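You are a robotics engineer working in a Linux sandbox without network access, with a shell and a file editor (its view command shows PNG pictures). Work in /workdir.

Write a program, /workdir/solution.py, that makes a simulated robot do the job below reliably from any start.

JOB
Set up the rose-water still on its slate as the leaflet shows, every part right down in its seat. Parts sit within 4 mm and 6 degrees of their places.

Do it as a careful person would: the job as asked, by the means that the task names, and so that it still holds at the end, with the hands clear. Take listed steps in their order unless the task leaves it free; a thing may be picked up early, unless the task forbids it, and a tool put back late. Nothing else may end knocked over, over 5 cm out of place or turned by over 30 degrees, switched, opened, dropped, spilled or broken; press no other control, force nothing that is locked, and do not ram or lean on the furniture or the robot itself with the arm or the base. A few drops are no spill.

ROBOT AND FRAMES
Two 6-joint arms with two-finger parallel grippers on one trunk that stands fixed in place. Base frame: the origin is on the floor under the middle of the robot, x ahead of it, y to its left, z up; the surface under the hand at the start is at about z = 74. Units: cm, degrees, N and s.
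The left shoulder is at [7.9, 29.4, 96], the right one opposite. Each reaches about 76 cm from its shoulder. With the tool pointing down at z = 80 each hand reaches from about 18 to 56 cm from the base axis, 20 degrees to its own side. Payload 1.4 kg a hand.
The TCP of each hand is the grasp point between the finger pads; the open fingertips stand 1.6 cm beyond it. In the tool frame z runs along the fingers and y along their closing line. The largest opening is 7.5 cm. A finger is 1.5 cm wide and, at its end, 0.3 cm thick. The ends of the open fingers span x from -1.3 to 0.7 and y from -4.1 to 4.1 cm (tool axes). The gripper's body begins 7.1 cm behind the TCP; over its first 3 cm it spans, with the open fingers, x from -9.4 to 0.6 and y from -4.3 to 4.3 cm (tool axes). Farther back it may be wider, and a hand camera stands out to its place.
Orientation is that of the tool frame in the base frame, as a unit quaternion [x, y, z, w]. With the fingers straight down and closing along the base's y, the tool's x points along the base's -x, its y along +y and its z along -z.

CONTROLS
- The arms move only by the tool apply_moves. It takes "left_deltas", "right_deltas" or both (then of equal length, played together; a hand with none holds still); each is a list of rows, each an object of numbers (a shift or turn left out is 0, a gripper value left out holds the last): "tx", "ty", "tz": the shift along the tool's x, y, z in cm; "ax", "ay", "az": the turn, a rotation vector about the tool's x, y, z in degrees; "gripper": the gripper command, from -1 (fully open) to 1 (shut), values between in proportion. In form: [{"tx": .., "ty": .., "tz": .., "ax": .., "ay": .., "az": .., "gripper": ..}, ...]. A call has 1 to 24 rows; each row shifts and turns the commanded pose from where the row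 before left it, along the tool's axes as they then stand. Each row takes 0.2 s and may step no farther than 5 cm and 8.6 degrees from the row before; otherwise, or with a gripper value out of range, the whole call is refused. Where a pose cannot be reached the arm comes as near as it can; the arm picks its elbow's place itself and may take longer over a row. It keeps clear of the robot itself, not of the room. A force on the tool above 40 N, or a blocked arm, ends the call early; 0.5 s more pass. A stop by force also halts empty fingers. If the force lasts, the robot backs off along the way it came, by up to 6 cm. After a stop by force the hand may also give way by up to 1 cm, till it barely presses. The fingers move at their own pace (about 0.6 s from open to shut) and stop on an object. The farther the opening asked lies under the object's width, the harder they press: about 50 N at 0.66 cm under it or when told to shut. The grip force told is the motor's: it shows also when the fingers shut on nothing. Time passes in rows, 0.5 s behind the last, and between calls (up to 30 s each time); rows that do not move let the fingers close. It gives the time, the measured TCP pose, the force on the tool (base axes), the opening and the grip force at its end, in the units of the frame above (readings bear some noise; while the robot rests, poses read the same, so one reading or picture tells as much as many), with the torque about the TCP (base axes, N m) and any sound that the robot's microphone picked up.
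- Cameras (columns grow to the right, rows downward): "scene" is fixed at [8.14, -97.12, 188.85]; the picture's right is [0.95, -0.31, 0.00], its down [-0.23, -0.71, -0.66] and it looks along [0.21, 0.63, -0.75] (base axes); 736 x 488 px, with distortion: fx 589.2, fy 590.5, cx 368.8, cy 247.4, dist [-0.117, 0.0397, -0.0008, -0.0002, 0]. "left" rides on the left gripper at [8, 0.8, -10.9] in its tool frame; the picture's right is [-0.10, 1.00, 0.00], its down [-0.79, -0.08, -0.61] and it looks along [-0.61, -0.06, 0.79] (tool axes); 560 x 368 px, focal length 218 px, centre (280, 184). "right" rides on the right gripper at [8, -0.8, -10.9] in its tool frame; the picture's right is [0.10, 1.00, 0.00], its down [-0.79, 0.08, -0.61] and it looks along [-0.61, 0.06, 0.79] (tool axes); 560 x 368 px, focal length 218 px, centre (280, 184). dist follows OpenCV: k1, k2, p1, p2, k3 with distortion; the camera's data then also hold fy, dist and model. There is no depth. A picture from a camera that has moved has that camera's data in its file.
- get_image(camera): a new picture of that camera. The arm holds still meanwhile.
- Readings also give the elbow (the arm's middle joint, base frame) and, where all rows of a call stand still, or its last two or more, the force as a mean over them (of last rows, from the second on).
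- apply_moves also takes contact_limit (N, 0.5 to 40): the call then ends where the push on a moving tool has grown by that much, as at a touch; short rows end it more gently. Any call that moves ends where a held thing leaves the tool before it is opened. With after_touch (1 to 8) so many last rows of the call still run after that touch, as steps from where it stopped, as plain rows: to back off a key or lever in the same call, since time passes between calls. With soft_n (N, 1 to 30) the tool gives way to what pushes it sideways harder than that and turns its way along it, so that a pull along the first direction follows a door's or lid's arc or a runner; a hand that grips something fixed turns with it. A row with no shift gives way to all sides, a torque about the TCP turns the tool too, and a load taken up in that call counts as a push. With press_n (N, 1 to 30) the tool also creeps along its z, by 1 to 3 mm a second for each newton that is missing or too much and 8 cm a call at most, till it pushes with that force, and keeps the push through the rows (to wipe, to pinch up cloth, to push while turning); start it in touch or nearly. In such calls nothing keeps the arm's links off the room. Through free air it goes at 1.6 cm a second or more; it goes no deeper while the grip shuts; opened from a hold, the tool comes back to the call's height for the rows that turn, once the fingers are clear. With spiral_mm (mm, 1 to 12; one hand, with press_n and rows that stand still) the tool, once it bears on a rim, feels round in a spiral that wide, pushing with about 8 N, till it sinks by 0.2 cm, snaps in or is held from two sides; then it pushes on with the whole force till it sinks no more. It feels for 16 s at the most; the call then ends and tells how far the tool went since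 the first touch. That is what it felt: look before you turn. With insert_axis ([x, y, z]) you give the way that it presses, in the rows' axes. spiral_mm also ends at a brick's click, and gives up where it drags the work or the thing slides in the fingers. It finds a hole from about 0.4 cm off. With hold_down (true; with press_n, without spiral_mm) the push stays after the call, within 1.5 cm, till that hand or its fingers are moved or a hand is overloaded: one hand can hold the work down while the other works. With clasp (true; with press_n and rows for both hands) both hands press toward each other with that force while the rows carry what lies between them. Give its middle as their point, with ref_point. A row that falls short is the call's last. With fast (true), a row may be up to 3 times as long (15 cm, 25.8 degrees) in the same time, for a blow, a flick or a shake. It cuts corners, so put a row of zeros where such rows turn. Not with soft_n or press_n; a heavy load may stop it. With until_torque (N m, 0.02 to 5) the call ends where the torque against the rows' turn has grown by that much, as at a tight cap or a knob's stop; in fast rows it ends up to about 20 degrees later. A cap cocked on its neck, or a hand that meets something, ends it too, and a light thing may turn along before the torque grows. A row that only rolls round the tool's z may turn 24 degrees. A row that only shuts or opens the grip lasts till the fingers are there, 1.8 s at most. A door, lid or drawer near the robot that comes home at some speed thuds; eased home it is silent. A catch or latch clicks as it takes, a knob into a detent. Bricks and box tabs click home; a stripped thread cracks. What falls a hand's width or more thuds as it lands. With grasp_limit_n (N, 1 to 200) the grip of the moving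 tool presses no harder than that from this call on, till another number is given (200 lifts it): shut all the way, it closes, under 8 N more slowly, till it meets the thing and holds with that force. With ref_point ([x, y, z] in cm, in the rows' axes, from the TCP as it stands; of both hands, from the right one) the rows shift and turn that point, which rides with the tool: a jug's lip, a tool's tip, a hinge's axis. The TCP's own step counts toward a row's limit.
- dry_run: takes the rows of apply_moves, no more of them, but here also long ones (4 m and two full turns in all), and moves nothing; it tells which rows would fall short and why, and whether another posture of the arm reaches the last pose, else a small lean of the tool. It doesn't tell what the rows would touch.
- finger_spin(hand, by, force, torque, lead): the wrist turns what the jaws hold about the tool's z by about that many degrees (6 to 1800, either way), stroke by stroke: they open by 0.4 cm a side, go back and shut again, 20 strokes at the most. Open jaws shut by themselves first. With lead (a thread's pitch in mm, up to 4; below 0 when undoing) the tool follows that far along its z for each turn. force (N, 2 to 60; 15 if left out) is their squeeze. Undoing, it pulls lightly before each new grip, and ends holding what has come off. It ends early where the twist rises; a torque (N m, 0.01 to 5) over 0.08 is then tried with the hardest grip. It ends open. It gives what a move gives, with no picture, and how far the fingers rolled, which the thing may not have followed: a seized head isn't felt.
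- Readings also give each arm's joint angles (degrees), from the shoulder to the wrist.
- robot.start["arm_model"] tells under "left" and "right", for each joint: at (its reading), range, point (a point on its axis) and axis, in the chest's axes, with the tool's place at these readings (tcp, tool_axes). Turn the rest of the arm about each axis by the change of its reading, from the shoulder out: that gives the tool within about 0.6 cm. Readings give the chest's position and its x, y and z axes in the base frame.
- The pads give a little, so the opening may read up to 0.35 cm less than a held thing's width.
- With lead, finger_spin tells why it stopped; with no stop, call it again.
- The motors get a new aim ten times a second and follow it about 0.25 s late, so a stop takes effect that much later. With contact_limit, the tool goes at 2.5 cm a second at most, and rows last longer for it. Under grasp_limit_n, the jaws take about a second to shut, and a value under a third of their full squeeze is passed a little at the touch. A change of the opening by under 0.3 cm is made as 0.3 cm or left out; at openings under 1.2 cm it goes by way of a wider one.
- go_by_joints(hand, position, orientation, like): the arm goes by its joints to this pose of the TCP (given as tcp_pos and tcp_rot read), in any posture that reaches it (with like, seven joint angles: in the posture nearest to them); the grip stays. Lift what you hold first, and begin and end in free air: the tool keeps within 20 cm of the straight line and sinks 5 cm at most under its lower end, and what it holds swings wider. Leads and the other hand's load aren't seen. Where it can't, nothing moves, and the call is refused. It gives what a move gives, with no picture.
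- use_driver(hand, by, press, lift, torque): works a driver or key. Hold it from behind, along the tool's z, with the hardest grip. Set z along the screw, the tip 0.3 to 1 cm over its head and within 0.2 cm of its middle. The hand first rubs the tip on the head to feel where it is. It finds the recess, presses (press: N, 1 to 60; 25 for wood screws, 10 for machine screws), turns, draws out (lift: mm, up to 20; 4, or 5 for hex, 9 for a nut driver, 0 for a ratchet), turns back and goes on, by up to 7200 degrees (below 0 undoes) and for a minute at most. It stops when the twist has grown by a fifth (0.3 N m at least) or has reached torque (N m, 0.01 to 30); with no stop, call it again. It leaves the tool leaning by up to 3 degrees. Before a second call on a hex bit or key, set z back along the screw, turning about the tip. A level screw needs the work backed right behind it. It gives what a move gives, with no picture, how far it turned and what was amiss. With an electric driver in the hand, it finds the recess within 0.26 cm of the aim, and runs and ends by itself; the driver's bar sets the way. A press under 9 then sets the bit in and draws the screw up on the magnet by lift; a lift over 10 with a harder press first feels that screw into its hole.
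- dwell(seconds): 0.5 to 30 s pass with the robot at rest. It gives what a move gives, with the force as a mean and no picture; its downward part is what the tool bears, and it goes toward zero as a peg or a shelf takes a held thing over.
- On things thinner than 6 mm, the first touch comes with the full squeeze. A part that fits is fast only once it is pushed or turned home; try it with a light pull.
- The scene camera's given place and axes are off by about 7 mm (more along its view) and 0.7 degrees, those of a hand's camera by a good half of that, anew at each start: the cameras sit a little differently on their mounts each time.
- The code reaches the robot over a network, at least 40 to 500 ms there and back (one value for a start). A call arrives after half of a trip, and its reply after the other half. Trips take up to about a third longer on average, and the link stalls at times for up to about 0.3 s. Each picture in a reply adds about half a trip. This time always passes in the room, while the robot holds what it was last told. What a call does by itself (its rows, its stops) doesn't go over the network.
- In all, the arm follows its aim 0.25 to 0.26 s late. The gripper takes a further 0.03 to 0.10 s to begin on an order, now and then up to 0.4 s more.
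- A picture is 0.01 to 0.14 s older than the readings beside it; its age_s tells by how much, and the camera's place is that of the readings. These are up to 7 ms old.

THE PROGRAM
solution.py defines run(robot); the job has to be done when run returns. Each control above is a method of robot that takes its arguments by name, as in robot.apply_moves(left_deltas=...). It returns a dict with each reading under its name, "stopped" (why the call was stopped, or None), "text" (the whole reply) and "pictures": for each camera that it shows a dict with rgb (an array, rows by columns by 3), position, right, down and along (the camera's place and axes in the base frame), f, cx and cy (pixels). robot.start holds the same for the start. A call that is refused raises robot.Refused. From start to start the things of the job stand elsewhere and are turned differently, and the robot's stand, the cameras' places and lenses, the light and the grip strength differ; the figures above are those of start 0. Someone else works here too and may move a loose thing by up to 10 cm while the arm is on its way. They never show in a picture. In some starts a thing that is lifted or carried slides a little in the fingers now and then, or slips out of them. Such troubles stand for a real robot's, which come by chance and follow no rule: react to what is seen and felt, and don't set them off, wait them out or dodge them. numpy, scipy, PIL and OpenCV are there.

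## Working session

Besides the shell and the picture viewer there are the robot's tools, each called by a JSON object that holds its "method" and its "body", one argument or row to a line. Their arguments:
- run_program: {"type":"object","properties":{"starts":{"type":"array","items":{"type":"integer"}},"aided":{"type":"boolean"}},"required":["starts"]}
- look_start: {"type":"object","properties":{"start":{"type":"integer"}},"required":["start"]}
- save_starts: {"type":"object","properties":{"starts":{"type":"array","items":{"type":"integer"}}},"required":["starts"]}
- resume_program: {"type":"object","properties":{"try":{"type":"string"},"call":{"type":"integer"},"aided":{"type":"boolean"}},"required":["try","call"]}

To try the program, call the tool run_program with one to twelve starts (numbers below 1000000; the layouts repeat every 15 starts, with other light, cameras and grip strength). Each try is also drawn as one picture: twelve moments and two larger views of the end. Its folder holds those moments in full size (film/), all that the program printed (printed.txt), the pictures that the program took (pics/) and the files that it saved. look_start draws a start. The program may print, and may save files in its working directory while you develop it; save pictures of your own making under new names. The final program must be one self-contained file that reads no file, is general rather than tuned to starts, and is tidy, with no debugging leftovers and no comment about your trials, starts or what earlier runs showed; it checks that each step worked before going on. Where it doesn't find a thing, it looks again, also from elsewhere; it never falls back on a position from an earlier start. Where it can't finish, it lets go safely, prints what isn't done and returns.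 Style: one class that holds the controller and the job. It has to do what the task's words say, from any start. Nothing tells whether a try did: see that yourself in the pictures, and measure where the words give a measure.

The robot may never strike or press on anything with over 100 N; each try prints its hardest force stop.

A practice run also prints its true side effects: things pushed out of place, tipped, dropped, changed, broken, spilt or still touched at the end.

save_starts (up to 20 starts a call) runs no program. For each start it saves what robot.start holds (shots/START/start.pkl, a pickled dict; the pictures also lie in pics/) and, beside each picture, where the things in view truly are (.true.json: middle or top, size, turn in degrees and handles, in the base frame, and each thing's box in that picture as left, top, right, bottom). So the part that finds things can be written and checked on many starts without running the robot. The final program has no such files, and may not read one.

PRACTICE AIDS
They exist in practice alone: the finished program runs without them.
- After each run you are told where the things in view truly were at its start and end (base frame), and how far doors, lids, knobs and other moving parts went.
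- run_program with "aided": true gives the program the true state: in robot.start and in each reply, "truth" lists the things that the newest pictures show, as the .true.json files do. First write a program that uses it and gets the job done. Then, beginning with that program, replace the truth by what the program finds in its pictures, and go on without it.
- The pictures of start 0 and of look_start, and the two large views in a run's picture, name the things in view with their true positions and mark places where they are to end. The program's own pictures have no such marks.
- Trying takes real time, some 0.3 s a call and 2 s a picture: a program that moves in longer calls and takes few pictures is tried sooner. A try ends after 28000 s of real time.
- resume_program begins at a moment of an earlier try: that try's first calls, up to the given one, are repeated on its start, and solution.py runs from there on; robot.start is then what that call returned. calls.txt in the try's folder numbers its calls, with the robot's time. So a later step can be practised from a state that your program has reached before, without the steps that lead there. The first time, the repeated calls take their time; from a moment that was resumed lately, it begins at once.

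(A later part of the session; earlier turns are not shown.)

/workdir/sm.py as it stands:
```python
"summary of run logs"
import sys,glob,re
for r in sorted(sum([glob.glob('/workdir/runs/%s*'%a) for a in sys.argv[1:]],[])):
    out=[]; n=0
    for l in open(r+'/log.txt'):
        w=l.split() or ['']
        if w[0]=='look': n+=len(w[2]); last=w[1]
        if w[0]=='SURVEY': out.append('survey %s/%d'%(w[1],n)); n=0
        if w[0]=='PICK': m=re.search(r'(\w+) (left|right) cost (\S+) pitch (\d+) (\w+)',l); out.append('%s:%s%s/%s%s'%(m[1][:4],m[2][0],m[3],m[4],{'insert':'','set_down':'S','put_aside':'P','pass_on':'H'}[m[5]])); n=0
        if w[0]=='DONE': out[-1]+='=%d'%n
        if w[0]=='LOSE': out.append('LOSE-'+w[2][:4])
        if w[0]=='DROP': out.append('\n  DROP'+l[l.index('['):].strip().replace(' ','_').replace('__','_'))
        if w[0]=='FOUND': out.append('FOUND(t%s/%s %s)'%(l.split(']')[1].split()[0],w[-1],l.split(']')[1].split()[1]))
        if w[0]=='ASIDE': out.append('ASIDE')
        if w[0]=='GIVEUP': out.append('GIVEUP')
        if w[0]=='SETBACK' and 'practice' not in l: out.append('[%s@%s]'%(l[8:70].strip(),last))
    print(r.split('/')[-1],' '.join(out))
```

{"method": "run_program", "body": {
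  "starts": [62,63,64,65,66,67,69,70,71,72,73,74],
  "aided": true
}}

```text
start 62: the program ran to its end; ended at 903 s after 539 calls; force stops 0; side effects: none; picture: runs/042_start62/film.png
truly, at the start (base frame, cm): spirit burner middle [37.9, 6.1, 75.6], turned -25.0 degrees; wick holder middle [66.8, -32.0, 77.9], turned -90.0 degrees; black stove ring middle [67.0, 13.6, 78.0], turned -14.0 degrees; copper boiler middle [41.1, 33.5, 78.4], turned 150.0 degrees; petal sieve middle [50.7, 13.7, 75.4], turned 89.0 degrees; petal column middle [59.1, 30.0, 76.9], turned -16.0 degrees; copper helmet middle [39.4, 15.6, 77.4], turned -81.0 degrees; receiving bottle middle [39.2, -31.1, 77.3], turned 178.0 degrees; steel drip cone middle [73.1, -25.1, 75.9], turned -27.0 degrees; black tripod middle [46.2, -49.0, 79.9], turned -87.0 degrees; cooler pot middle [50.3, -34.1, 77.8], turned 53.0 degrees; cooling coil middle [59.0, -60.6, 79.9], turned -142.0 degrees; vapour pipe middle [40.5, -9.6, 79.7], turned -104.0 degrees; dial thermometer middle [62.0, -48.7, 75.0], turned 127.0 degrees
truly, at the end (base frame, cm): spirit burner middle [59.7, -2.5, 77.4], turned 4.0 degrees; black stove ring middle [59.8, -2.5, 79.8], turned -30.0 degrees; copper boiler middle [59.8, -2.6, 87.2], turned 88.0 degrees; petal column middle [59.8, -2.6, 93.7], turned -39.0 degrees; copper helmet middle [59.8, -2.6, 99.2], turned -112.0 degrees; receiving bottle middle [59.9, -18.4, 79.1], turned -176.0 degrees; steel drip cone middle [60.0, -18.4, 82.5], turned -28.0 degrees; black tripod middle [59.8, -18.5, 81.7], turned -90.0 degrees; cooler pot middle [59.8, -18.4, 90.8], turned 85.0 degrees; cooling coil middle [59.7, -18.5, 91.7], turned -100.0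 degrees; vapour pipe middle [59.7, -10.5, 101.5], turned -90.0 degrees; dial thermometer middle [59.7, -2.6, 106.6], turned -24.0 degrees; stepped rest middle [40.4, -9.7, 77.4], turned -105.0 degrees
Setback: the left arm was stopped: it fell short.
Setback: the petal column isn't where it was.
The still is set up.
CHECK all good looks 213

start 63: the program ran to its end; ended at 865 s after 494 calls; force stops 0; side effects: none; picture: runs/042_start63/film.png
truly, at the start (base frame, cm): spirit burner middle [38.4, 30.9, 75.6], turned -94.0 degrees; wick holder middle [63.3, -12.7, 77.9], turned -89.0 degrees; black stove ring middle [65.4, 35.2, 78.0], turned -88.0 degrees; copper boiler middle [47.7, 62.5, 78.4], turned 159.0 degrees; petal sieve middle [45.1, 40.3, 75.4], turned 127.0 degrees; petal column middle [60.3, 47.9, 76.9], turned 118.0 degrees; copper helmet middle [33.6, 40.0, 77.4], turned -87.0 degrees; receiving bottle middle [36.9, -8.6, 77.3], turned 36.0 degrees; steel drip cone middle [71.1, -21.8, 75.9], turned -108.0 degrees; black tripod middle [50.8, -35.8, 79.9], turned -42.0 degrees; cooler pot middle [49.1, -13.4, 77.8], turned -167.0 degrees; cooling coil middle [67.2, -46.8, 78.3], turned -88.0 degrees; vapour pipe middle [36.8, 13.0, 79.7], turned -102.0 degrees; dial thermometer middle [37.0, -19.4, 75.5], turned -143.0 degrees; stepped rest middle [36.8, 12.9, 77.4], turned -102.0 degrees; slate base middle [54.8, 10.0, 75.3], turned -90.0 degrees
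truly, at the end (base frame, cm): black stove ring middle [54.8, 17.6, 79.8], turned -128.0 degrees; copper boiler middle [54.9, 17.6, 87.2], turned 90.0 degrees; petal column middle [54.8, 17.6, 93.7], turned 80.0 degrees; copper helmet middle [54.9, 17.6, 99.2], turned -124.0 degrees; receiving bottle middle [54.9, 1.6, 79.1], turned 54.0 degrees; black tripod middle [54.7, 1.5, 81.7], turned 30.0 degrees; cooler pot middle [54.8, 1.4, 90.8], turned -173.0 degrees; cooling coil middle [54.8, 1.5, 91.7], turned 145.0 degrees; vapour pipe middle [54.8, 9.6, 101.5], turned -90.0 degrees; dial thermometer middle [54.8, 17.6, 106.6], turned -93.0 degrees; stepped rest middle [36.7, 13.0, 77.4], turned -102.0 degrees; drilled rest middle [63.3, -22.4, 75.7], turned -89.0 degrees
The still is set up.
CHECK all good looks 196

start 64: the program did not end by itself; ended at 61 s after 32 calls; force stops 0; side effects: none; picture: runs/042_start64/film.png
truly, at the start (base frame, cm): spirit burner middle [37.7, 3.2, 75.6], turned -111.0 degrees; wick holder middle [64.8, -35.7, 77.9], turned -93.0 degrees; black stove ring middle [66.6, 18.6, 78.0], turned -88.0 degrees; copper boiler middle [55.3, 39.7, 78.4], turned 41.0 degrees; petal sieve middle [52.6, 22.3, 75.4], turned 173.0 degrees; petal column middle [56.0, 13.7, 76.9], turned -86.0 degrees; copper helmet middle [42.1, 18.6, 77.4], turned 109.0 degrees; receiving bottle middle [47.7, -22.2, 77.3], turned 24.0 degrees; steel drip cone middle [73.5, -15.0, 75.9], turned 73.0 degrees; black tripod middle [48.0, -52.0, 79.9], turned -150.0 degrees; cooler pot middle [53.5, -34.8, 77.8], turned -98.0 degrees; cooling coil middle [38.8, -39.0, 79.9], turned 92.0 degrees; vapour pipe middle [39.5,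 -18.3, 79.7], turned -82.0 degrees; dial thermometer middle [73.6, -52.5, 75.5], turned 156.0 degrees; stepped rest middle [39.5, -18.3, 77.4], turned -82.0 degrees; drilled rest middle [64.4, -45.4, 75.7], turned -93.0 degrees
truly, at the end (base frame, cm): spirit burner middle [37.7, 3.2, 75.6], turned -111.0 degrees; wick holder middle [64.8, -35.7, 77.9], turned -93.0 degrees; black stove ring middle [66.6, 18.6, 78.0], turned -88.0 degrees; copper boiler middle [55.3, 39.7, 78.4], turned 41.0 degrees; petal sieve middle [52.6, 22.3, 75.4], turned 173.0 degrees; petal column middle [56.0, 13.7, 76.9], turned -86.0 degrees; copper helmet middle [42.1, 18.6, 77.4], turned 109.0 degrees; receiving bottle middle [47.7, -22.2, 77.3], turned 24.0 degrees; steel drip cone middle [73.5, -15.0, 75.9], turned 73.0 degrees; black tripod middle [48.0, -52.0, 79.9], turned -150.0 degrees; cooler pot middle [53.5, -34.8, 77.8], turned -98.0 degrees; cooling coil middle [38.8, -39.0, 79.9], turned 92.0 degrees; vapour pipe middle [39.5, -18.3, 79.7], turned -82.0 degrees; dial thermometer middle [73.6, -52.5, 75.5], turned 156.0 degrees; stepped rest middle [39.5, -18.3, 77.4], turned -82.0 degrees; slate base middle [59.8, -10.0, 75.3], turned -90.0 degrees

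start 65: the program did not end by itself; ended at 58 s after 32 calls; force stops 0; side effects: none; picture: runs/042_start65/film.png
truly, at the start (base frame, cm): spirit burner middle [33.0, 28.2, 75.6], turned -164.0 degrees; wick holder middle [61.8, -32.0, 77.9], turned -90.0 degrees; black stove ring middle [60.4, 14.3, 78.0], turned -122.0 degrees; copper boiler middle [55.1, 41.1, 78.4], turned -120.0 degrees; petal sieve middle [33.0, 7.2, 75.4], turned -18.0 degrees; petal column middle [68.9, -6.4, 76.9], turned 148.0 degrees; copper helmet middle [42.7, 24.2, 77.4], turned 64.0 degrees; receiving bottle middle [35.9, -48.0, 77.3], turned -149.0 degrees; steel drip cone middle [54.0, -29.9, 75.9], turned 106.0 degrees; black tripod middle [49.3, -44.9, 79.9], turned 41.0 degrees; cooler pot middle [34.5, -32.2, 77.8], turned -82.0 degrees; cooling coil middle [72.4, -41.7, 79.9], turned -94.0 degrees; vapour pipe middle [36.6, -14.6, 79.7], turned -107.0 degrees; dial thermometer middle [69.6, -32.5, 75.5], turned 68.0 degrees; stepped rest middle [36.6, -14.6, 77.4], turned -107.0 degrees; drilled rest middle [61.8, -41.8, 75.7], turned -90.0 degrees
truly, at the end (base frame, cm): spirit burner middle [33.0, 28.2, 75.6], turned -164.0 degrees; wick holder middle [61.8, -32.0, 77.9], turned -90.0 degrees; black stove ring middle [60.4, 14.3, 78.0], turned -122.0 degrees; copper boiler middle [55.1, 41.1, 78.4], turned -120.0 degrees; petal sieve middle [33.0, 7.2, 75.4], turned -18.0 degrees; petal column middle [68.9, -6.4, 76.9], turned 148.0 degrees; copper helmet middle [42.7, 24.2, 77.4], turned 64.0 degrees; receiving bottle middle [35.9, -48.0, 77.3], turned -149.0 degrees; steel drip cone middle [54.0, -29.9, 75.9], turned 106.0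 degrees; black tripod middle [49.3, -44.9, 79.9], turned 41.0 degrees; cooler pot middle [34.5, -32.2, 77.8], turned -82.0 degrees; cooling coil middle [72.4, -41.7, 79.9], turned -94.0 degrees; vapour pipe middle [36.6, -14.6, 79.7], turned -107.0 degrees; dial thermometer middle [69.6, -32.5, 75.5], turned 68.0 degrees; stepped rest middle [36.6, -14.6, 77.4], turned -107.0 degrees; slate base middle [54.8, -10.0, 75.3], turned -90.0 degrees

start 66: the program ran to its end; ended at 1024 s after 496 calls; force stops 0; side effects: none; picture: runs/042_start66/film.png
truly, at the start (base frame, cm): spirit burner middle [41.7, 10.6, 75.6], turned 176.0 degrees; wick holder middle [61.8, -27.0, 77.9], turned -90.0 degrees; black stove ring middle [59.1, 24.1, 78.0], turned -122.0 degrees; copper boiler middle [40.2, 33.6, 78.4], turned -1.0 degrees; petal sieve middle [60.9, 42.9, 75.4], turned -109.0 degrees; petal column middle [69.3, 5.0, 76.9], turned 83.0 degrees; copper helmet middle [44.1, 19.9, 77.4], turned -91.0 degrees; receiving bottle middle [48.8, -26.0, 77.3], turned 41.0 degrees; steel drip cone middle [70.0, -12.1, 75.9], turned 142.0 degrees; black tripod middle [45.9, -53.9, 79.9], turned 40.0 degrees; cooler pot middle [32.8, -30.5, 77.8], turned 11.0 degrees; cooling coil middle [73.4, -42.5, 79.9], turned 117.0 degrees; vapour pipe middle [34.6, -7.8, 79.7], turned -87.0 degrees; dial thermometer middle [54.8, -36.6, 75.5], turned 32.0 degrees; drilled rest middle [61.8, -36.8, 75.7], turned -90.0 degrees
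truly, at the end (base frame, cm): black stove ring middle [54.8, 2.5, 79.8], turned -121.0 degrees; copper boiler middle [54.8, 2.5, 87.2], turned -92.0 degrees; petal column middle [54.7, 2.5, 93.7], turned 109.0 degrees; copper helmet middle [54.6, 2.6, 99.2], turned -107.0 degrees; receiving bottle middle [54.8, -13.4, 79.1], turned 83.0 degrees; steel drip cone middle [54.8, -13.4, 82.5], turned 143.0 degrees; black tripod middle [54.9, -13.5, 81.7], turned 30.0 degrees; cooler pot middle [54.8, -13.4, 90.8], turned 55.0 degrees; cooling coil middle [54.8, -13.4, 91.7], turned 149.0 degrees; vapour pipe middle [54.7, -5.4, 101.5], turned -90.0 degrees; dial thermometer middle [54.7, 2.6, 106.6], turned 70.0 degrees; drilled rest middle [61.8, -36.8, 75.7], turned -90.0 degrees; stepped rest middle [34.4, -7.9, 77.4], turned -87.0 degrees
Setback: the dial thermometer can't be seated as it is held.
Setback: the dial thermometer can't be seated as it is held.
The still is set up.
CHECK all good looks 198

start 67: the program ran to its end; ended at 873 s after 482 calls; force stops 0; side effects: none; picture: runs/042_start67/film.png
truly, at the start (base frame, cm): spirit burner middle [36.0, 17.9, 75.6], turned 101.0 degrees; wick holder middle [61.8, -27.0, 77.9], turned -90.0 degrees; black stove ring middle [62.7, 22.6, 78.0], turned -140.0 degrees; copper boiler middle [48.3, 47.3, 78.4], turned 175.0 degrees; petal sieve middle [48.4, 21.5, 75.4], turned -95.0 degrees; petal column middle [66.9, 42.1, 76.9], turned -106.0 degrees; copper helmet middle [37.7, 31.0, 77.4], turned 159.0 degrees; receiving bottle middle [40.7, -20.1, 77.3], turned -20.0 degrees; steel drip cone middle [70.8, -25.3, 75.9], turned 109.0 degrees; black tripod middle [49.2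, -45.7, 79.9], turned 29.0 degrees; cooler pot middle [47.2, -31.6, 77.8], turned -72.0 degrees; cooling coil middle [72.1, -51.0, 79.9], turned 27.0 degrees; vapour pipe middle [35.9, -3.9, 79.7], turned -77.0 degrees; dial thermometer middle [33.4, -33.7, 75.5], turned 46.0 degrees; stepped rest middle [35.9, -3.9, 77.4], turned -77.0 degrees; slate base middle [54.8, -5.0, 75.3], turned -90.0 degrees
truly, at the end (base frame, cm): black stove ring middle [54.7, 2.5, 79.8], turned -165.0 degrees; copper boiler middle [54.6, 2.5, 87.2], turned 89.0 degrees; copper helmet middle [54.6, 2.6, 99.2], turned 140.0 degrees; receiving bottle middle [54.8, -13.5, 79.1], turned -12.0 degrees; steel drip cone middle [54.8, -13.4, 82.5], turned 139.0 degrees; black tripod middle [54.8, -13.5, 81.7], turned 30.0 degrees; cooler pot middle [54.9, -13.5, 90.8], turned -78.0 degrees; cooling coil middle [54.9, -13.5, 91.7], turned 68.0 degrees; vapour pipe middle [54.7, -5.5, 101.5], turned -89.0 degrees; dial thermometer middle [54.5, 2.6, 106.6], turned 86.0 degrees; drilled rest middle [61.7, -36.7, 75.7], turned -90.0 degrees
The still is set up.
CHECK all good looks 193

start 69: the program did not end by itself; ended at 68 s after 32 calls; force stops 0; side effects: none; picture: runs/042_start69/film.png
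truly, at the start (base frame, cm): spirit burner middle [46.1, 14.9, 75.6], turned -92.0 degrees; wick holder middle [68.1, -25.0, 77.9], turned -79.0 degrees; black stove ring middle [67.1, 22.4, 78.0], turned -86.0 degrees; copper boiler middle [49.2, 39.2, 78.4], turned -41.0 degrees; petal sieve middle [55.6, 16.5, 75.4], turned 7.0 degrees; petal column middle [73.8, 35.6, 76.9], turned -179.0 degrees; copper helmet middle [43.9, 23.6, 77.4], turned -92.0 degrees; receiving bottle middle [44.1, -18.9, 77.3], turned -12.0 degrees; steel drip cone middle [52.5, -30.7, 75.9], turned -9.0 degrees; black tripod middle [52.9, -46.1, 79.9], turned 32.0 degrees; cooler pot middle [38.0, -36.9, 77.8], turned 131.0 degrees; cooling coil middle [72.1, -55.7, 79.9], turned 94.0 degrees; vapour pipe middle [44.2, -1.1, 79.7], turned -68.0 degrees; dial thermometer middle [51.4, -23.7, 75.5], turned -59.0 degrees; stepped rest middle [44.2, -1.1, 77.4], turned -68.0 degrees
truly, at the end (base frame, cm): spirit burner middle [46.1, 14.9, 75.6], turned -92.0 degrees; wick holder middle [68.1, -25.0, 77.9], turned -79.0 degrees; black stove ring middle [67.1, 22.4, 78.0], turned -86.0 degrees; copper boiler middle [49.2, 39.2, 78.4], turned -41.0 degrees; petal sieve middle [55.6, 16.5, 75.4], turned 7.0 degrees; petal column middle [73.8, 35.6, 76.9], turned -179.0 degrees; copper helmet middle [43.9, 23.6, 77.4], turned -92.0 degrees; receiving bottle middle [44.1, -18.9, 77.3], turned -12.0 degrees; steel drip cone middle [52.5, -30.7, 75.9], turned -9.0 degrees; black tripod middle [52.9, -46.1, 79.9], turned 32.0 degrees; cooler pot middle [38.0, -36.9, 77.8], turned 131.0 degrees; cooling coil middle [72.1, -55.7, 79.9], turned 94.0 degrees; vapour pipe middle [44.2,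 -1.1, 79.7], turned -68.0 degrees; dial thermometer middle [51.4, -23.7, 75.5], turned -59.0 degrees; stepped rest middle [44.2, -1.1, 77.4], turned -68.0 degrees

start 70: the program did not end by itself; ended at 65 s after 32 calls; force stops 0; side effects: none; picture: runs/042_start70/film.png
truly, at the start (base frame, cm): spirit burner middle [46.8, 19.2, 75.6], turned 5.0 degrees; wick holder middle [66.3, -25.1, 77.9], turned -92.0 degrees; black stove ring middle [59.2, 21.0, 78.0], turned -90.0 degrees; copper boiler middle [42.4, 34.9, 78.4], turned -78.0 degrees; petal sieve middle [69.0, 6.6, 75.4], turned -19.0 degrees; petal column middle [72.3, 30.3, 76.9], turned -21.0 degrees; copper helmet middle [35.4, 22.3, 77.4], turned -93.0 degrees; receiving bottle middle [32.3, -31.1, 77.3], turned 138.0 degrees; steel drip cone middle [54.0, -46.1, 75.9], turned -88.0 degrees; black tripod middle [40.2, -46.2, 79.9], turned 55.0 degrees; cooler pot middle [46.8, -28.4, 77.8], turned 149.0 degrees; cooling coil middle [69.9, -48.8, 79.9], turned -60.0 degrees; vapour pipe middle [34.7, -7.6, 79.7], turned -98.0 degrees; stepped rest middle [34.7, -7.6, 77.4], turned -98.0 degrees; slate base middle [54.8, -5.0, 75.3], turned -90.0 degrees
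truly, at the end (base frame, cm): spirit burner middle [46.8, 19.2, 75.6], turned 5.0 degrees; wick holder middle [66.3, -25.1, 77.9], turned -92.0 degrees; black stove ring middle [59.2, 21.0, 78.0], turned -90.0 degrees; copper boiler middle [42.4, 34.9, 78.4], turned -78.0 degrees; petal sieve middle [69.0, 6.6, 75.4], turned -19.0 degrees; petal column middle [72.3, 30.3, 76.9], turned -21.0 degrees; copper helmet middle [35.4, 22.3, 77.4], turned -93.0 degrees; receiving bottle middle [32.3, -31.1, 77.3], turned 138.0 degrees; steel drip cone middle [54.0, -46.1, 75.9], turned -88.0 degrees; black tripod middle [40.2, -46.2, 79.9], turned 55.0 degrees; cooler pot middle [46.8, -28.4, 77.8], turned 149.0 degrees; cooling coil middle [69.9, -48.8, 79.9], turned -60.0 degrees; vapour pipe middle [34.7, -7.6, 79.7], turned -98.0 degrees; dial thermometer middle [69.0, -6.2, 75.5], turned -31.0 degrees; stepped rest middle [34.7, -7.6, 77.4], turned -98.0 degrees; slate base middle [54.8, -5.0, 75.3], turned -90.0 degrees

start 71: the program ran to its end; ended at 1155 s after 525 calls; force stops 0; side effects: none; picture: runs/042_start71/film.png
truly, at the start (base frame, cm): spirit burner middle [41.9, 22.5, 75.6], turned -13.0 degrees; wick holder middle [61.8, -12.0, 77.9], turned -90.0 degrees; black stove ring middle [62.5, 37.8, 78.0], turned 8.0 degrees; copper boiler middle [46.6, 42.5, 78.4], turned -79.0 degrees; petal sieve middle [47.8, 58.0, 75.4], turned 143.0 degrees; petal column middle [79.1, 40.3, 76.9], turned -148.0 degrees; copper helmet middle [33.3, 39.7, 77.4], turned -92.0 degrees; receiving bottle middle [39.2, -16.6, 77.3], turned -5.0 degrees; steel drip cone middle [61.7, -39.7, 75.9], turned -18.0 degrees; black tripod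 middle [37.9, -32.5, 79.9], turned 123.0 degrees; cooler pot middle [48.8, -14.9, 77.8], turned 140.0 degrees; cooling coil middle [69.7, -10.2, 79.9], turned -92.0 degrees; vapour pipe middle [34.9, 5.1, 79.7], turned -93.0 degrees; dial thermometer middle [69.2, -23.4, 75.5], turned 164.0 degrees; stepped rest middle [34.9, 5.1, 77.4], turned -93.0 degrees; slate base middle [54.8, 10.0, 75.3], turned -90.0 degrees
truly, at the end (base frame, cm): black stove ring middle [54.9, 17.5, 79.8], turned -1.0 degrees; copper boiler middle [54.8, 17.4, 87.2], turned -88.0 degrees; petal column middle [54.7, 17.4, 93.7], turned 180.0 degrees; copper helmet middle [54.7, 17.4, 99.2], turned -134.0 degrees; receiving bottle middle [54.8, 1.5, 79.1], turned 5.0 degrees; black tripod middle [54.8, 1.5, 81.7], turned 150.0 degrees; cooler pot middle [54.8, 1.4, 90.8], turned 129.0 degrees; cooling coil middle [54.9, 1.4, 91.7], turned -83.0 degrees; vapour pipe middle [54.8, 9.4, 101.5], turned -90.0 degrees; dial thermometer middle [54.8, 17.3, 106.6], turned -152.0 degrees; stepped rest middle [34.8, 5.2, 77.4], turned -93.0 degrees
Setback: the copper boiler isn't where it was.
The still is set up.
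CHECK all good looks 208

start 72: the program ran to its end; ended at 963 s after 483 calls; force stops 0; side effects: none; picture: runs/042_start72/film.png
truly, at the start (base frame, cm): spirit burner middle [42.5, 20.6, 75.6], turned -102.0 degrees; wick holder middle [61.6, -15.0, 77.9], turned -90.0 degrees; black stove ring middle [57.4, 30.6, 78.0], turned -112.0 degrees; copper boiler middle [40.7, 56.5, 78.4], turned 46.0 degrees; petal sieve middle [62.1, 52.3, 75.4], turned 145.0 degrees; petal column middle [77.8, 42.0, 76.9], turned -118.0 degrees; copper helmet middle [33.4, 24.3, 77.4], turned 6.0 degrees; receiving bottle middle [42.4, 4.7, 77.3], turned -76.0 degrees; steel drip cone middle [55.8, -21.2, 75.9], turned -139.0 degrees; black tripod middle [46.3, -33.1, 79.9], turned -72.0 degrees; cooler pot middle [44.9, -16.2, 77.8], turned 7.0 degrees; cooling coil middle [77.5, -25.1, 79.9], turned -172.0 degrees; vapour pipe middle [34.9, 1.4, 79.7], turned -83.0 degrees; dial thermometer middle [30.5, -22.0, 75.5], turned -160.0 degrees; stepped rest middle [34.9, 1.4, 77.4], turned -83.0 degrees; drilled rest middle [61.6, -24.7, 75.7], turned -90.0 degrees
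truly, at the end (base frame, cm): black stove ring middle [54.8, 12.5, 79.8], turned -133.0 degrees; copper boiler middle [54.8, 12.4, 87.2], turned -90.0 degrees; petal column middle [54.7, 12.4, 93.7], turned -150.0 degrees; copper helmet middle [54.7, 12.5, 99.2], turned 3.0 degrees; receiving bottle middle [54.8, -3.5, 79.1], turned -126.0 degrees; steel drip cone middle [55.0, -3.4, 82.5], turned -119.0 degrees; black tripod middle [54.9, -3.5, 81.7], turned -90.0 degrees; cooler pot middle [54.9, -3.4, 90.8], turned 20.0 degrees; cooling coil middle [54.9, -3.4, 91.7], turned -148.0 degrees; vapour pipe middle [54.8, 4.5, 101.5], turned -89.0 degrees; dial thermometer middle [54.7, 12.5, 106.6], turned -120.0 degrees; drilled rest middle [61.6, -24.8, 75.7], turned -90.0 degrees
The still is set up.
CHECK all good looks 195

start 73: the program ran to its end; ended at 895 s after 433 calls; force stops 0; side effects: none; picture: runs/042_start73/film.png
truly, at the start (base frame, cm): spirit burner middle [35.6, 22.3, 75.6], turned 54.0 degrees; wick holder middle [61.2, -17.0, 77.9], turned -88.0 degrees; black stove ring middle [59.8, 31.2, 78.0], turned -94.0 degrees; copper boiler middle [47.6, 51.9, 78.4], turned -36.0 degrees; petal sieve middle [48.5, 28.9, 75.4], turned 66.0 degrees; petal column middle [79.6, 32.8, 76.9], turned 148.0 degrees; copper helmet middle [37.0, 33.4, 77.4], turned -110.0 degrees; receiving bottle middle [41.1, -23.3, 77.3], turned 6.0 degrees; steel drip cone middle [36.8, -16.8, 75.9], turned -128.0 degrees; black tripod middle [49.0, -35.8, 79.9], turned -82.0 degrees; cooler pot middle [50.7, -21.9, 77.8], turned 14.0 degrees; cooling coil middle [77.6, -27.4, 79.9], turned -33.0 degrees; vapour pipe middle [35.7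, 3.3, 79.7], turned -75.0 degrees; dial thermometer middle [38.5, -33.0, 75.5], turned 95.0 degrees; stepped rest middle [35.7, 3.3, 77.4], turned -75.0 degrees; slate base middle [54.8, 5.0, 75.3], turned -90.0 degrees
truly, at the end (base frame, cm): black stove ring middle [54.9, 12.5, 79.8], turned -109.0 degrees; copper boiler middle [54.8, 12.5, 87.2], turned -90.0 degrees; petal sieve middle [54.8, 12.5, 91.2], turned 36.0 degrees; petal column middle [87.8, 28.6, 76.9], turned 149.0 degrees; copper helmet middle [37.0, 33.4, 77.4], turned -110.0 degrees; receiving bottle middle [54.8, -3.4, 79.1], turned 28.0 degrees; steel drip cone middle [54.6, -3.5, 82.5], turned -118.0 degrees; black tripod middle [54.8, -3.5, 81.7], turned -90.0 degrees; cooler pot middle [54.8, -3.5, 90.8], turned 32.0 degrees; cooling coil middle [54.8, -3.4, 91.7], turned -4.0 degrees; vapour pipe middle [35.7, 3.3, 79.7], turned -75.0 degrees; dial thermometer middle [38.5, -33.0, 75.5], turned 95.0 degrees; drilled rest middle [61.4, -26.9, 75.7], turned -87.0 degrees; stepped rest middle [35.7, 3.3, 77.4], turned -75.0 degrees
Setback: the petal column isn't where it was.
Setback: no grip suits the petal column as it seems to lie.
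Setback: no grip suits the petal column as it seems to lie.
Giving up: the petal column could not be seated.
Not seated: petal column, copper helmet, vapour pipe, dial thermometer.
CHECK ['colu [ 33.   16.1 -16.8] tilt 0', 'helm [-17.8  20.9 -21.8] tilt 0', 'pipe [-19.1  -1.2 -21.8] tilt 0', 'ther [-16.3 -45.5 -31. ] tilt 0', 'pipe yaw -75.0'] looks 175

start 74: the program ran to its end; ended at 1124 s after 542 calls; force stops 0; side effects: none; picture: runs/042_start74/film.png
truly, at the start (base frame, cm): spirit burner middle [49.3, 32.3, 75.6], turned -140.0 degrees; wick holder middle [61.8, -17.0, 77.9], turned -90.0 degrees; black stove ring middle [66.2, 28.7, 78.0], turned 0.0 degrees; copper boiler middle [39.4, 46.0, 78.4], turned -178.0 degrees; petal sieve middle [56.8, 50.7, 75.4], turned 26.0 degrees; petal column middle [76.1, 43.3, 76.9], turned -68.0 degrees; copper helmet middle [38.4, 27.7, 77.4], turned -57.0 degrees; receiving bottle middle [33.2, -19.4, 77.3], turned -165.0 degrees; steel drip cone middle [47.6, -23.6, 75.9], turned 110.0 degrees; black tripod middle [38.3, -35.0, 79.9], turned 163.0 degrees; cooler pot middle [51.4, -36.3, 77.8], turned -104.0 degrees; cooling coil middle [71.9, -41.7, 79.9], turned -135.0 degrees; vapour pipe middle [40.0, -3.5, 79.7], turned -82.0 degrees; dial thermometer middle [54.2, -24.4, 75.5], turned 38.0 degrees; drilled rest middle [61.8, -26.7, 75.7], turned -90.0 degrees
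truly, at the end (base frame, cm): black stove ring middle [54.8, 12.6, 79.8], turned 12.0 degrees; copper boiler middle [54.7, 12.6, 87.2], turned 90.0 degrees; petal column middle [54.7, 12.7, 93.7], turned -99.0 degrees; copper helmet middle [54.7, 12.6, 99.2], turned -78.0 degrees; receiving bottle middle [54.8, -3.4, 79.1], turned -173.0 degrees; black tripod middle [54.8, -3.5, 81.7], turned 150.0 degrees; cooler pot middle [54.7, -3.5, 90.8], turned -88.0 degrees; cooling coil middle [54.7, -3.5, 91.7], turned -108.0 degrees; vapour pipe middle [54.7, 4.5, 101.5], turned -90.0 degrees; dial thermometer middle [54.8, 12.5, 106.6], turned 65.0 degrees; drilled rest middle [61.8, -26.7, 75.7], turned -90.0 degrees
Setback: the left arm was stopped: stopped in row 5 (left hand): the held thing left the tool; the commanded pose is now the measured one.
Setback: the black tripod isn't where it was.
The still is set up.
CHECK all good looks 213
```

```bash
cd /workdir; for s in 64 65 69 70; do echo == $s; ls -la --time-style=full-iso runs/042_start$s | head -12; cat runs/042_start$s/printed.txt | tail -5; tail -2 runs/042_start$s/calls.txt; done; free -m; df -h /workdir /tmp | cat; nproc; cat /sys/fs/cgroup/memory.max /sys/fs/cgroup/memory.peak /sys/fs/cgroup/memory.events 2>/dev/null; dmesg 2>/dev/null | tail -5; ps aux --sort=-rss | head -5 | cut -c1-200
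```

```text
== 64
total 1388
drwxr-xr-x   5 agent agent    4096 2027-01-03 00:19:57.255765196 +0000 .
drwxr-xr-x 104 agent agent    4096 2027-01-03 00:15:45.051755978 +0000 ..
-rw-r--r--   1 agent agent     667 1970-01-01 00:00:00.000000000 +0000 calls.txt
drwxr-xr-x   2 agent agent    4096 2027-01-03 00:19:57.031765188 +0000 film
-rw-r--r--   1 agent agent 1391344 1970-01-01 00:00:00.000000000 +0000 film.png
-rw-r--r--   1 agent agent       0 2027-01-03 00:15:34.935755608 +0000 log.txt
drwxr-xr-x   2 agent agent    4096 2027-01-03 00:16:47.535514940 +0000 pics
-rw-r--r--   1 agent agent       0 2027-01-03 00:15:32.992135263 +0000 printed.txt
drwxr-xr-x   2 agent agent    4096 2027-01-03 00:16:47.615758265 +0000 snap
-rw-r--r--   1 agent agent      91 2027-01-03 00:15:32.671410232 +0000 solution.py
31 60.8 s apply_moves
32 60.9 s get_image
== 65
total 1356
drwxr-xr-x   5 agent agent    4096 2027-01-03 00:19:14.711763641 +0000 .
drwxr-xr-x 104 agent agent    4096 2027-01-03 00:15:45.051755978 +0000 ..
-rw-r--r--   1 agent agent     667 1970-01-01 00:00:00.000000000 +0000 calls.txt
drwxr-xr-x   2 agent agent    4096 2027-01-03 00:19:14.547763635 +0000 film
-rw-r--r--   1 agent agent 1358687 1970-01-01 00:00:00.000000000 +0000 film.png
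-rw-r--r--   1 agent agent       0 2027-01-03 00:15:21.419755114 +0000 log.txt
drwxr-xr-x   2 agent agent    4096 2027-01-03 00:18:28.751761961 +0000 pics
-rw-r--r--   1 agent agent       0 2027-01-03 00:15:20.544541485 +0000 printed.txt
drwxr-xr-x   2 agent agent    4096 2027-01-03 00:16:21.159757298 +0000 snap
-rw-r--r--   1 agent agent      91 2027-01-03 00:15:20.223828044 +0000 solution.py
31 57.6 s apply_moves
32 57.6 s get_image
== 69
total 1432
drwxr-xr-x   5 agent agent    4096 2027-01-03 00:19:37.999764492 +0000 .
drwxr-xr-x 104 agent agent    4096 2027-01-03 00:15:45.051755978 +0000 ..
-rw-r--r--   1 agent agent     667 1970-01-01 00:00:00.000000000 +0000 calls.txt
drwxr-xr-x   2 agent agent    4096 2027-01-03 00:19:37.935764490 +0000 film
-rw-r--r--   1 agent agent 1434702 1970-01-01 00:00:00.000000000 +0000 film.png
-rw-r--r--   1 agent agent       0 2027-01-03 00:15:21.535755118 +0000 log.txt
drwxr-xr-x   2 agent agent    4096 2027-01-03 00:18:28.751761961 +0000 pics
-rw-r--r--   1 agent agent       0 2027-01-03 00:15:20.835256008 +0000 printed.txt
drwxr-xr-x   2 agent agent    4096 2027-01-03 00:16:25.187757445 +0000 snap
-rw-r--r--   1 agent agent      91 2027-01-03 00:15:20.567287464 +0000 solution.py
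31 67.7 s apply_moves
32 68.1 s get_image
== 70
total 1468
drwxr-xr-x   5 agent agent    4096 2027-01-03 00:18:34.083762156 +0000 .
drwxr-xr-x 104 agent agent    4096 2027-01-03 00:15:45.051755978 +0000 ..
-rw-r--r--   1 agent agent     667 1970-01-01 00:00:00.000000000 +0000 calls.txt
drwxr-xr-x   2 agent agent    4096 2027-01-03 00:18:34.003762153 +0000 film
-rw-r--r--   1 agent agent 1472550 1970-01-01 00:00:00.000000000 +0000 film.png
-rw-r--r--   1 agent agent       0 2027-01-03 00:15:21.447755115 +0000 log.txt
drwxr-xr-x   2 agent agent    4096 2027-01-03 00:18:28.759761961 +0000 pics
-rw-r--r--   1 agent agent       0 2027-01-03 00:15:20.765017922 +0000 printed.txt
drwxr-xr-x   2 agent agent    4096 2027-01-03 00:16:22.999757365 +0000 snap
-rw-r--r--   1 agent agent      91 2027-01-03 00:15:20.489189018 +0000 solution.py
31 64.3 s apply_moves
32 64.6 s get_image
               total        used        free      shared  buff/cache   available
Mem:            3984         308        3742          13         114        3676
Swap:              0           0           0
Filesystem      Size  Used Avail Use% Mounted on
/dev/vda        252G   15G   67G  19% /
/dev/vda        252G   15G   67G  19% /
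2
USER       PID %CPU %MEM    VSZ   RSS TTY      STAT START   TIME COMMAND
root         1  0.2  0.3  67456 15120 ?        S<Ll Jan01   7:15 /process_api --firecracker-init --addr 0.0.0.0:2024 --max-ws-buffer-size 32768 --block-local-connections --log-vsock-port 5002 --contro
agent    14607  0.0  0.1   7112  4208 ?        R    01:25   0:00 ps aux --sort=-rss
agent      450  0.0  0.0   6224  3492 ?        Ss   Jan01   0:01 bash /dev/fd/3
```

```bash
cd /workdir && for s in 62 63 64 65 66 67 69 70 71 72 73 74; do echo $s $(stat -c '%y' runs/042_start$s/snap/001.pkl | cut -c12-19) $(stat -c '%y' runs/042_start$s/snap/014.pkl | cut -c12-19) $(stat -c '%y' runs/042_start$s/snap/survey.pkl 2>/dev/null | cut -c12-19) $(stat -c '%y' runs/042_start$s/film.png | cut -c12-19); done; python3 sm.py 042; grep -v '^  glide\|^  rub' runs/042_start73/log.txt | sed -n '/DONE cooling coil/,$p' | cut -c1-170 | head -30
```

```text
62 00:16:28 00:16:53 00:22:50 00:00:00
63 00:16:22 00:16:46 00:22:42 00:00:00
64 00:16:22 00:16:47 00:00:00
65 00:15:56 00:16:21 00:00:00
66 00:16:29 00:16:58 00:22:48 00:00:00
67 00:16:29 00:16:55 00:22:52 00:00:00
69 00:15:57 00:16:25 00:00:00
70 00:15:56 00:16:23 00:00:00
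71 00:15:55 00:16:20 00:21:45 00:00:00
72 00:16:20 00:16:47 00:22:31 00:00:00
73 00:16:28 00:16:53 00:22:48 00:00:00
74 00:16:21 00:16:47 00:22:39 00:00:00
042_start62 survey 388/0 burn:r1.6/44=13 bott:r0.3/45=12 hold:r3.2/55=12 cone:r1.6/54=13 ring:l2.0/44=13 trip:r0.3/34=25 boil:l1.8/48 [the left arm was stopped: it fell short.@112**] pot:r0.7/33=12 siev:r2.4/50=12 coil:r0.5/52=16 colu:l1.5/54 [the petal column isn't where it was.@153] LOSE-colu FOUND(t0/0 0.62) colu:l1.5/54=12 helm:r1.1/54=12 pipe:r0.3/44=13 ther:r2.3/41S ther:r2.0/9=13
042_start63 survey 386/0 burn:l1.1/34=12 bott:l0.5/44=12 hold:r3.8/50=12 cone:r1.6/49=12 ring:l1.0/39=13 trip:r0.6/40=12 boil:l1.4/44=12 pot:r1.0/34=13 siev:l1.4/34=12 coil:r1.8/55S coil:r1.4/37=16 colu:l1.2/39=12 helm:l0.7/35=12 pipe:l0.5/39=12 ther:l0.7/45=13
042_start64 
042_start65 
042_start66 survey 386/0 burn:l1.1/45=12 bott:r0.4/45=13 hold:r2.9/50=13 cone:r1.8/50=12 ring:l0.7/35=13 trip:r0.4/35=12 boil:l1.6/43=12 pot:r0.6/30=12 siev:l1.8/44=12 coil:r1.6/60=16 colu:l3.1/58=13 helm:l0.8/45=12 pipe:r0.3/40=12 ther:r2.7/55 [the dial thermometer can't be seated as it is held.@182] [the dial thermometer can't be seated as it is held.@183] ASIDE ther:r1.7/23=12
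042_start67 survey 389/0 burn:l1.2/44=13 bott:r0.3/44=12 hold:r2.9/50=12 cone:r1.7/50=12 ring:l1.0/34=13 trip:r0.3/30=12 boil:l1.5/44=12 pot:r0.6/29=16 siev:l1.4/45=12 coil:r2.0/60=16 colu:l1.5/49=12 helm:l0.9/45=12 pipe:r0.3/44=12 ther:l2.3/55=13
042_start69 
042_start70 
042_start71 survey 356/0 burn:l0.9/44 [the copper boiler isn't where it was.@15] LOSE-boil FOUND(t0/0 0.52) burn:l1.4/29=13 bott:r0.5/45=12 hold:l3.4/57=12 cone:r0.7/50=12 ring:l0.8/34=13 trip:r0.6/40=12 boil:l1.4/34=12 pot:r1.0/39=13 siev:l1.6/40=16 coil:r1.2/60=17 colu:l4.2/68=13 helm:l0.8/35=12 pipe:l0.5/41=12 ther:r3.1/55S ther:r1.7/28=12
042_start72 survey 378/0 burn:l1.2/34=16 bott:r0.6/44=12 hold:r3.4/56=12 cone:r1.2/29=12 ring:l0.6/35=12 trip:r0.5/35=13 boil:l1.7/38=13 pot:r0.8/34=12 siev:l2.2/45=13 coil:r2.4/67=16 colu:l3.6/68=12 helm:l0.8/40=12 pipe:l0.5/41=13 ther:l0.8/49=13
042_start73 survey 386/0 burn:l1.0/34=12 bott:r0.4/45=12 hold:r3.7/46=12 cone:r0.2/44=12 ring:l0.6/35=13 trip:r0.5/35=13 boil:l1.4/34=12 pot:r0.8/34=13 siev:l1.4/40=12 coil:r2.2/67=17 colu:l3.6/68 [the petal column isn't where it was.@143] LOSE-colu FOUND(t0/0 0.48) [no grip suits the petal column as it seems to lie.@147] LOSE-colu FOUND(t4/0 0.55) [no grip suits the petal column as it seems to lie.@161] LOSE-colu FOUND(t4/0 0.54) GIVEUP
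042_start74 survey 385/0 burn:l1.0/39 [the left arm was stopped: stopped in row 5 (left hand): the he@17] LOSE-burn FOUND(t0/0 0.66) burn:l0.9/39=16 bott:r0.5/44 [the black tripod isn't where it was.@38] LOSE-trip FOUND(t0/0 0.56) bott:r0.5/44=12 hold:r3.3/51=12 cone:r0.4/39=13 ring:l1.0/40=13 trip:r0.5/35=12 boil:l1.5/33=12 pot:r0.8/34=12 siev:l1.7/45=13 coil:r1.4/59=16 colu:l2.8/64=12 helm:l0.7/40=12 pipe:l0.4/41=12 ther:r1.2/40S ther:r1.5/22=12
DONE cooling coil off [-0.01  0.01  0.07] tilt 0.5
PICK petal column left cost 3.6 pitch 68 insert t=600
 look 143 l 0.05/112 0.04/115 0.06/112  true c[87.8, 28.6, 76.9] foot 74.0 tilt 0 colu:0.05/112 colu:0.04/115 colu:0.06/112
  WITHDRAW width 7.5 gap 5.94
SETBACK the petal column isn't where it was.
LOSE petal column [78.72 33.3  73.94] [87.8, 28.6, 76.9]
 look 144 l   siev:0.20/37
SEARCH ['colu'] colu[87.9 28.1 76.9] t0 0.50/0.44 colu[54.3 12.8 93.9] t19 0.26/0.17 colu[85.5 27.4 78. ] t71 0.23/0.17 colu[79.  33.2 77.9] t25 0.12/0.03
SEARCH ['colu'] colu[87.9 28.1 76.9] t0 0.49/0.44 colu[54.4 12.9 93.9] t20 0.27/0.18 colu[84.2 27.7 77.7] t60 0.21/0.15 colu[79.  33.2 77.8] t26 0.12/0.03
 look 145 l  
 look 146 l  
 look 147 l  
SEARCH ['colu'] colu[87.6 29.2 76.7] t0 0.55/0.48 colu[84.3 27.6 77.7] t60 0.27/0.18 colu[54.2 12.9 93.6] t12 0.26/0.17 colu[76.2 26.4 83.2] t33 0.25/0.19
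FOUND petal column [87.6  29.17 76.68] 0 0.48 true [87.8, 28.6, 76.9] 0
SETBACK no grip suits the petal column as it seems to lie.
LOSE petal column [87.56 29.16 73.78] [87.8, 28.6, 76.9]
SEARCH ['colu'] colu[54.1 12.9 93.7] t0 0.06/-0.03 colu[87.6 29.2 76.9] t0 0.06/-0.03
 look 148 l  
 look 149 l  
 look 150 l  
 look 151 l  
 look 152 l  
 look 153 l  
 look 154 l  
 look 155 r  
 look 156 r  
 look 157 r  
 look 158 r  
 look 159 r  
 look 160 r  
```

```bash
cd /workdir && ls && wc -l src/*.py && free -m
```

```text
__pycache__
ba.py
build.py
calib.py
cams005.pkl
colours.pkl
dev.py
devjob.py
devrun.py
e1.py
ed.py
ex1.py
exlib.py
exp.py
geo.py
guard.pkl
kin.py
lay.py
models0.py
models1.py
o1.txt
o2.txt
old
pics
pl.py
poses005.pkl
runs
shots
sm.py
solution.py
src
start0
still.py
t1.out
t1.py
t10.py
t11.py
t12.py
t13.py
t14.py
t15.py
t16.py
t17.py
t18.py
t19.py
t2.py
t20.py
t21.py
t22.py
t23.py
t24.py
t25.py
t26.py
t27.py
t28.py
t29.py
t3.py
t30.py
t31.py
t32.py
t33.py
t34.py
t35.py
t36.py
t37.py
t38.py
t39.py
t4.py
t40.py
t41.py
t42.py
t43.py
t44.py
t45.py
t46.py
t47.py
t48.py
t49.py
t5.py
t50.py
t51.py
t52.py
t53.py
t54.py
t55.py
t56.py
t57.py
t58.py
t59.py
t6.py
t60.py
t61.py
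t62.py
t63.py
t64.py
t65.py
t66.py
t67.py
t68.py
t7.py
t8.py
t9.py
unused.py
v
vw.py
   232 src/a_geo.py
    84 src/b_models.py
    87 src/c_arm.py
   233 src/d_image.py
   170 src/e_grips.py
   148 src/f_class.py
   201 src/g_see.py
   304 src/h_find.py
   415 src/i_plan.py
   103 src/j_move.py
   315 src/k_job.py
     3 src/z_run.py
  2295 total
               total        used        free      shared  buff/cache   available
Mem:            3984         390        3540          13         305        3594
Swap:              0           0           0
```

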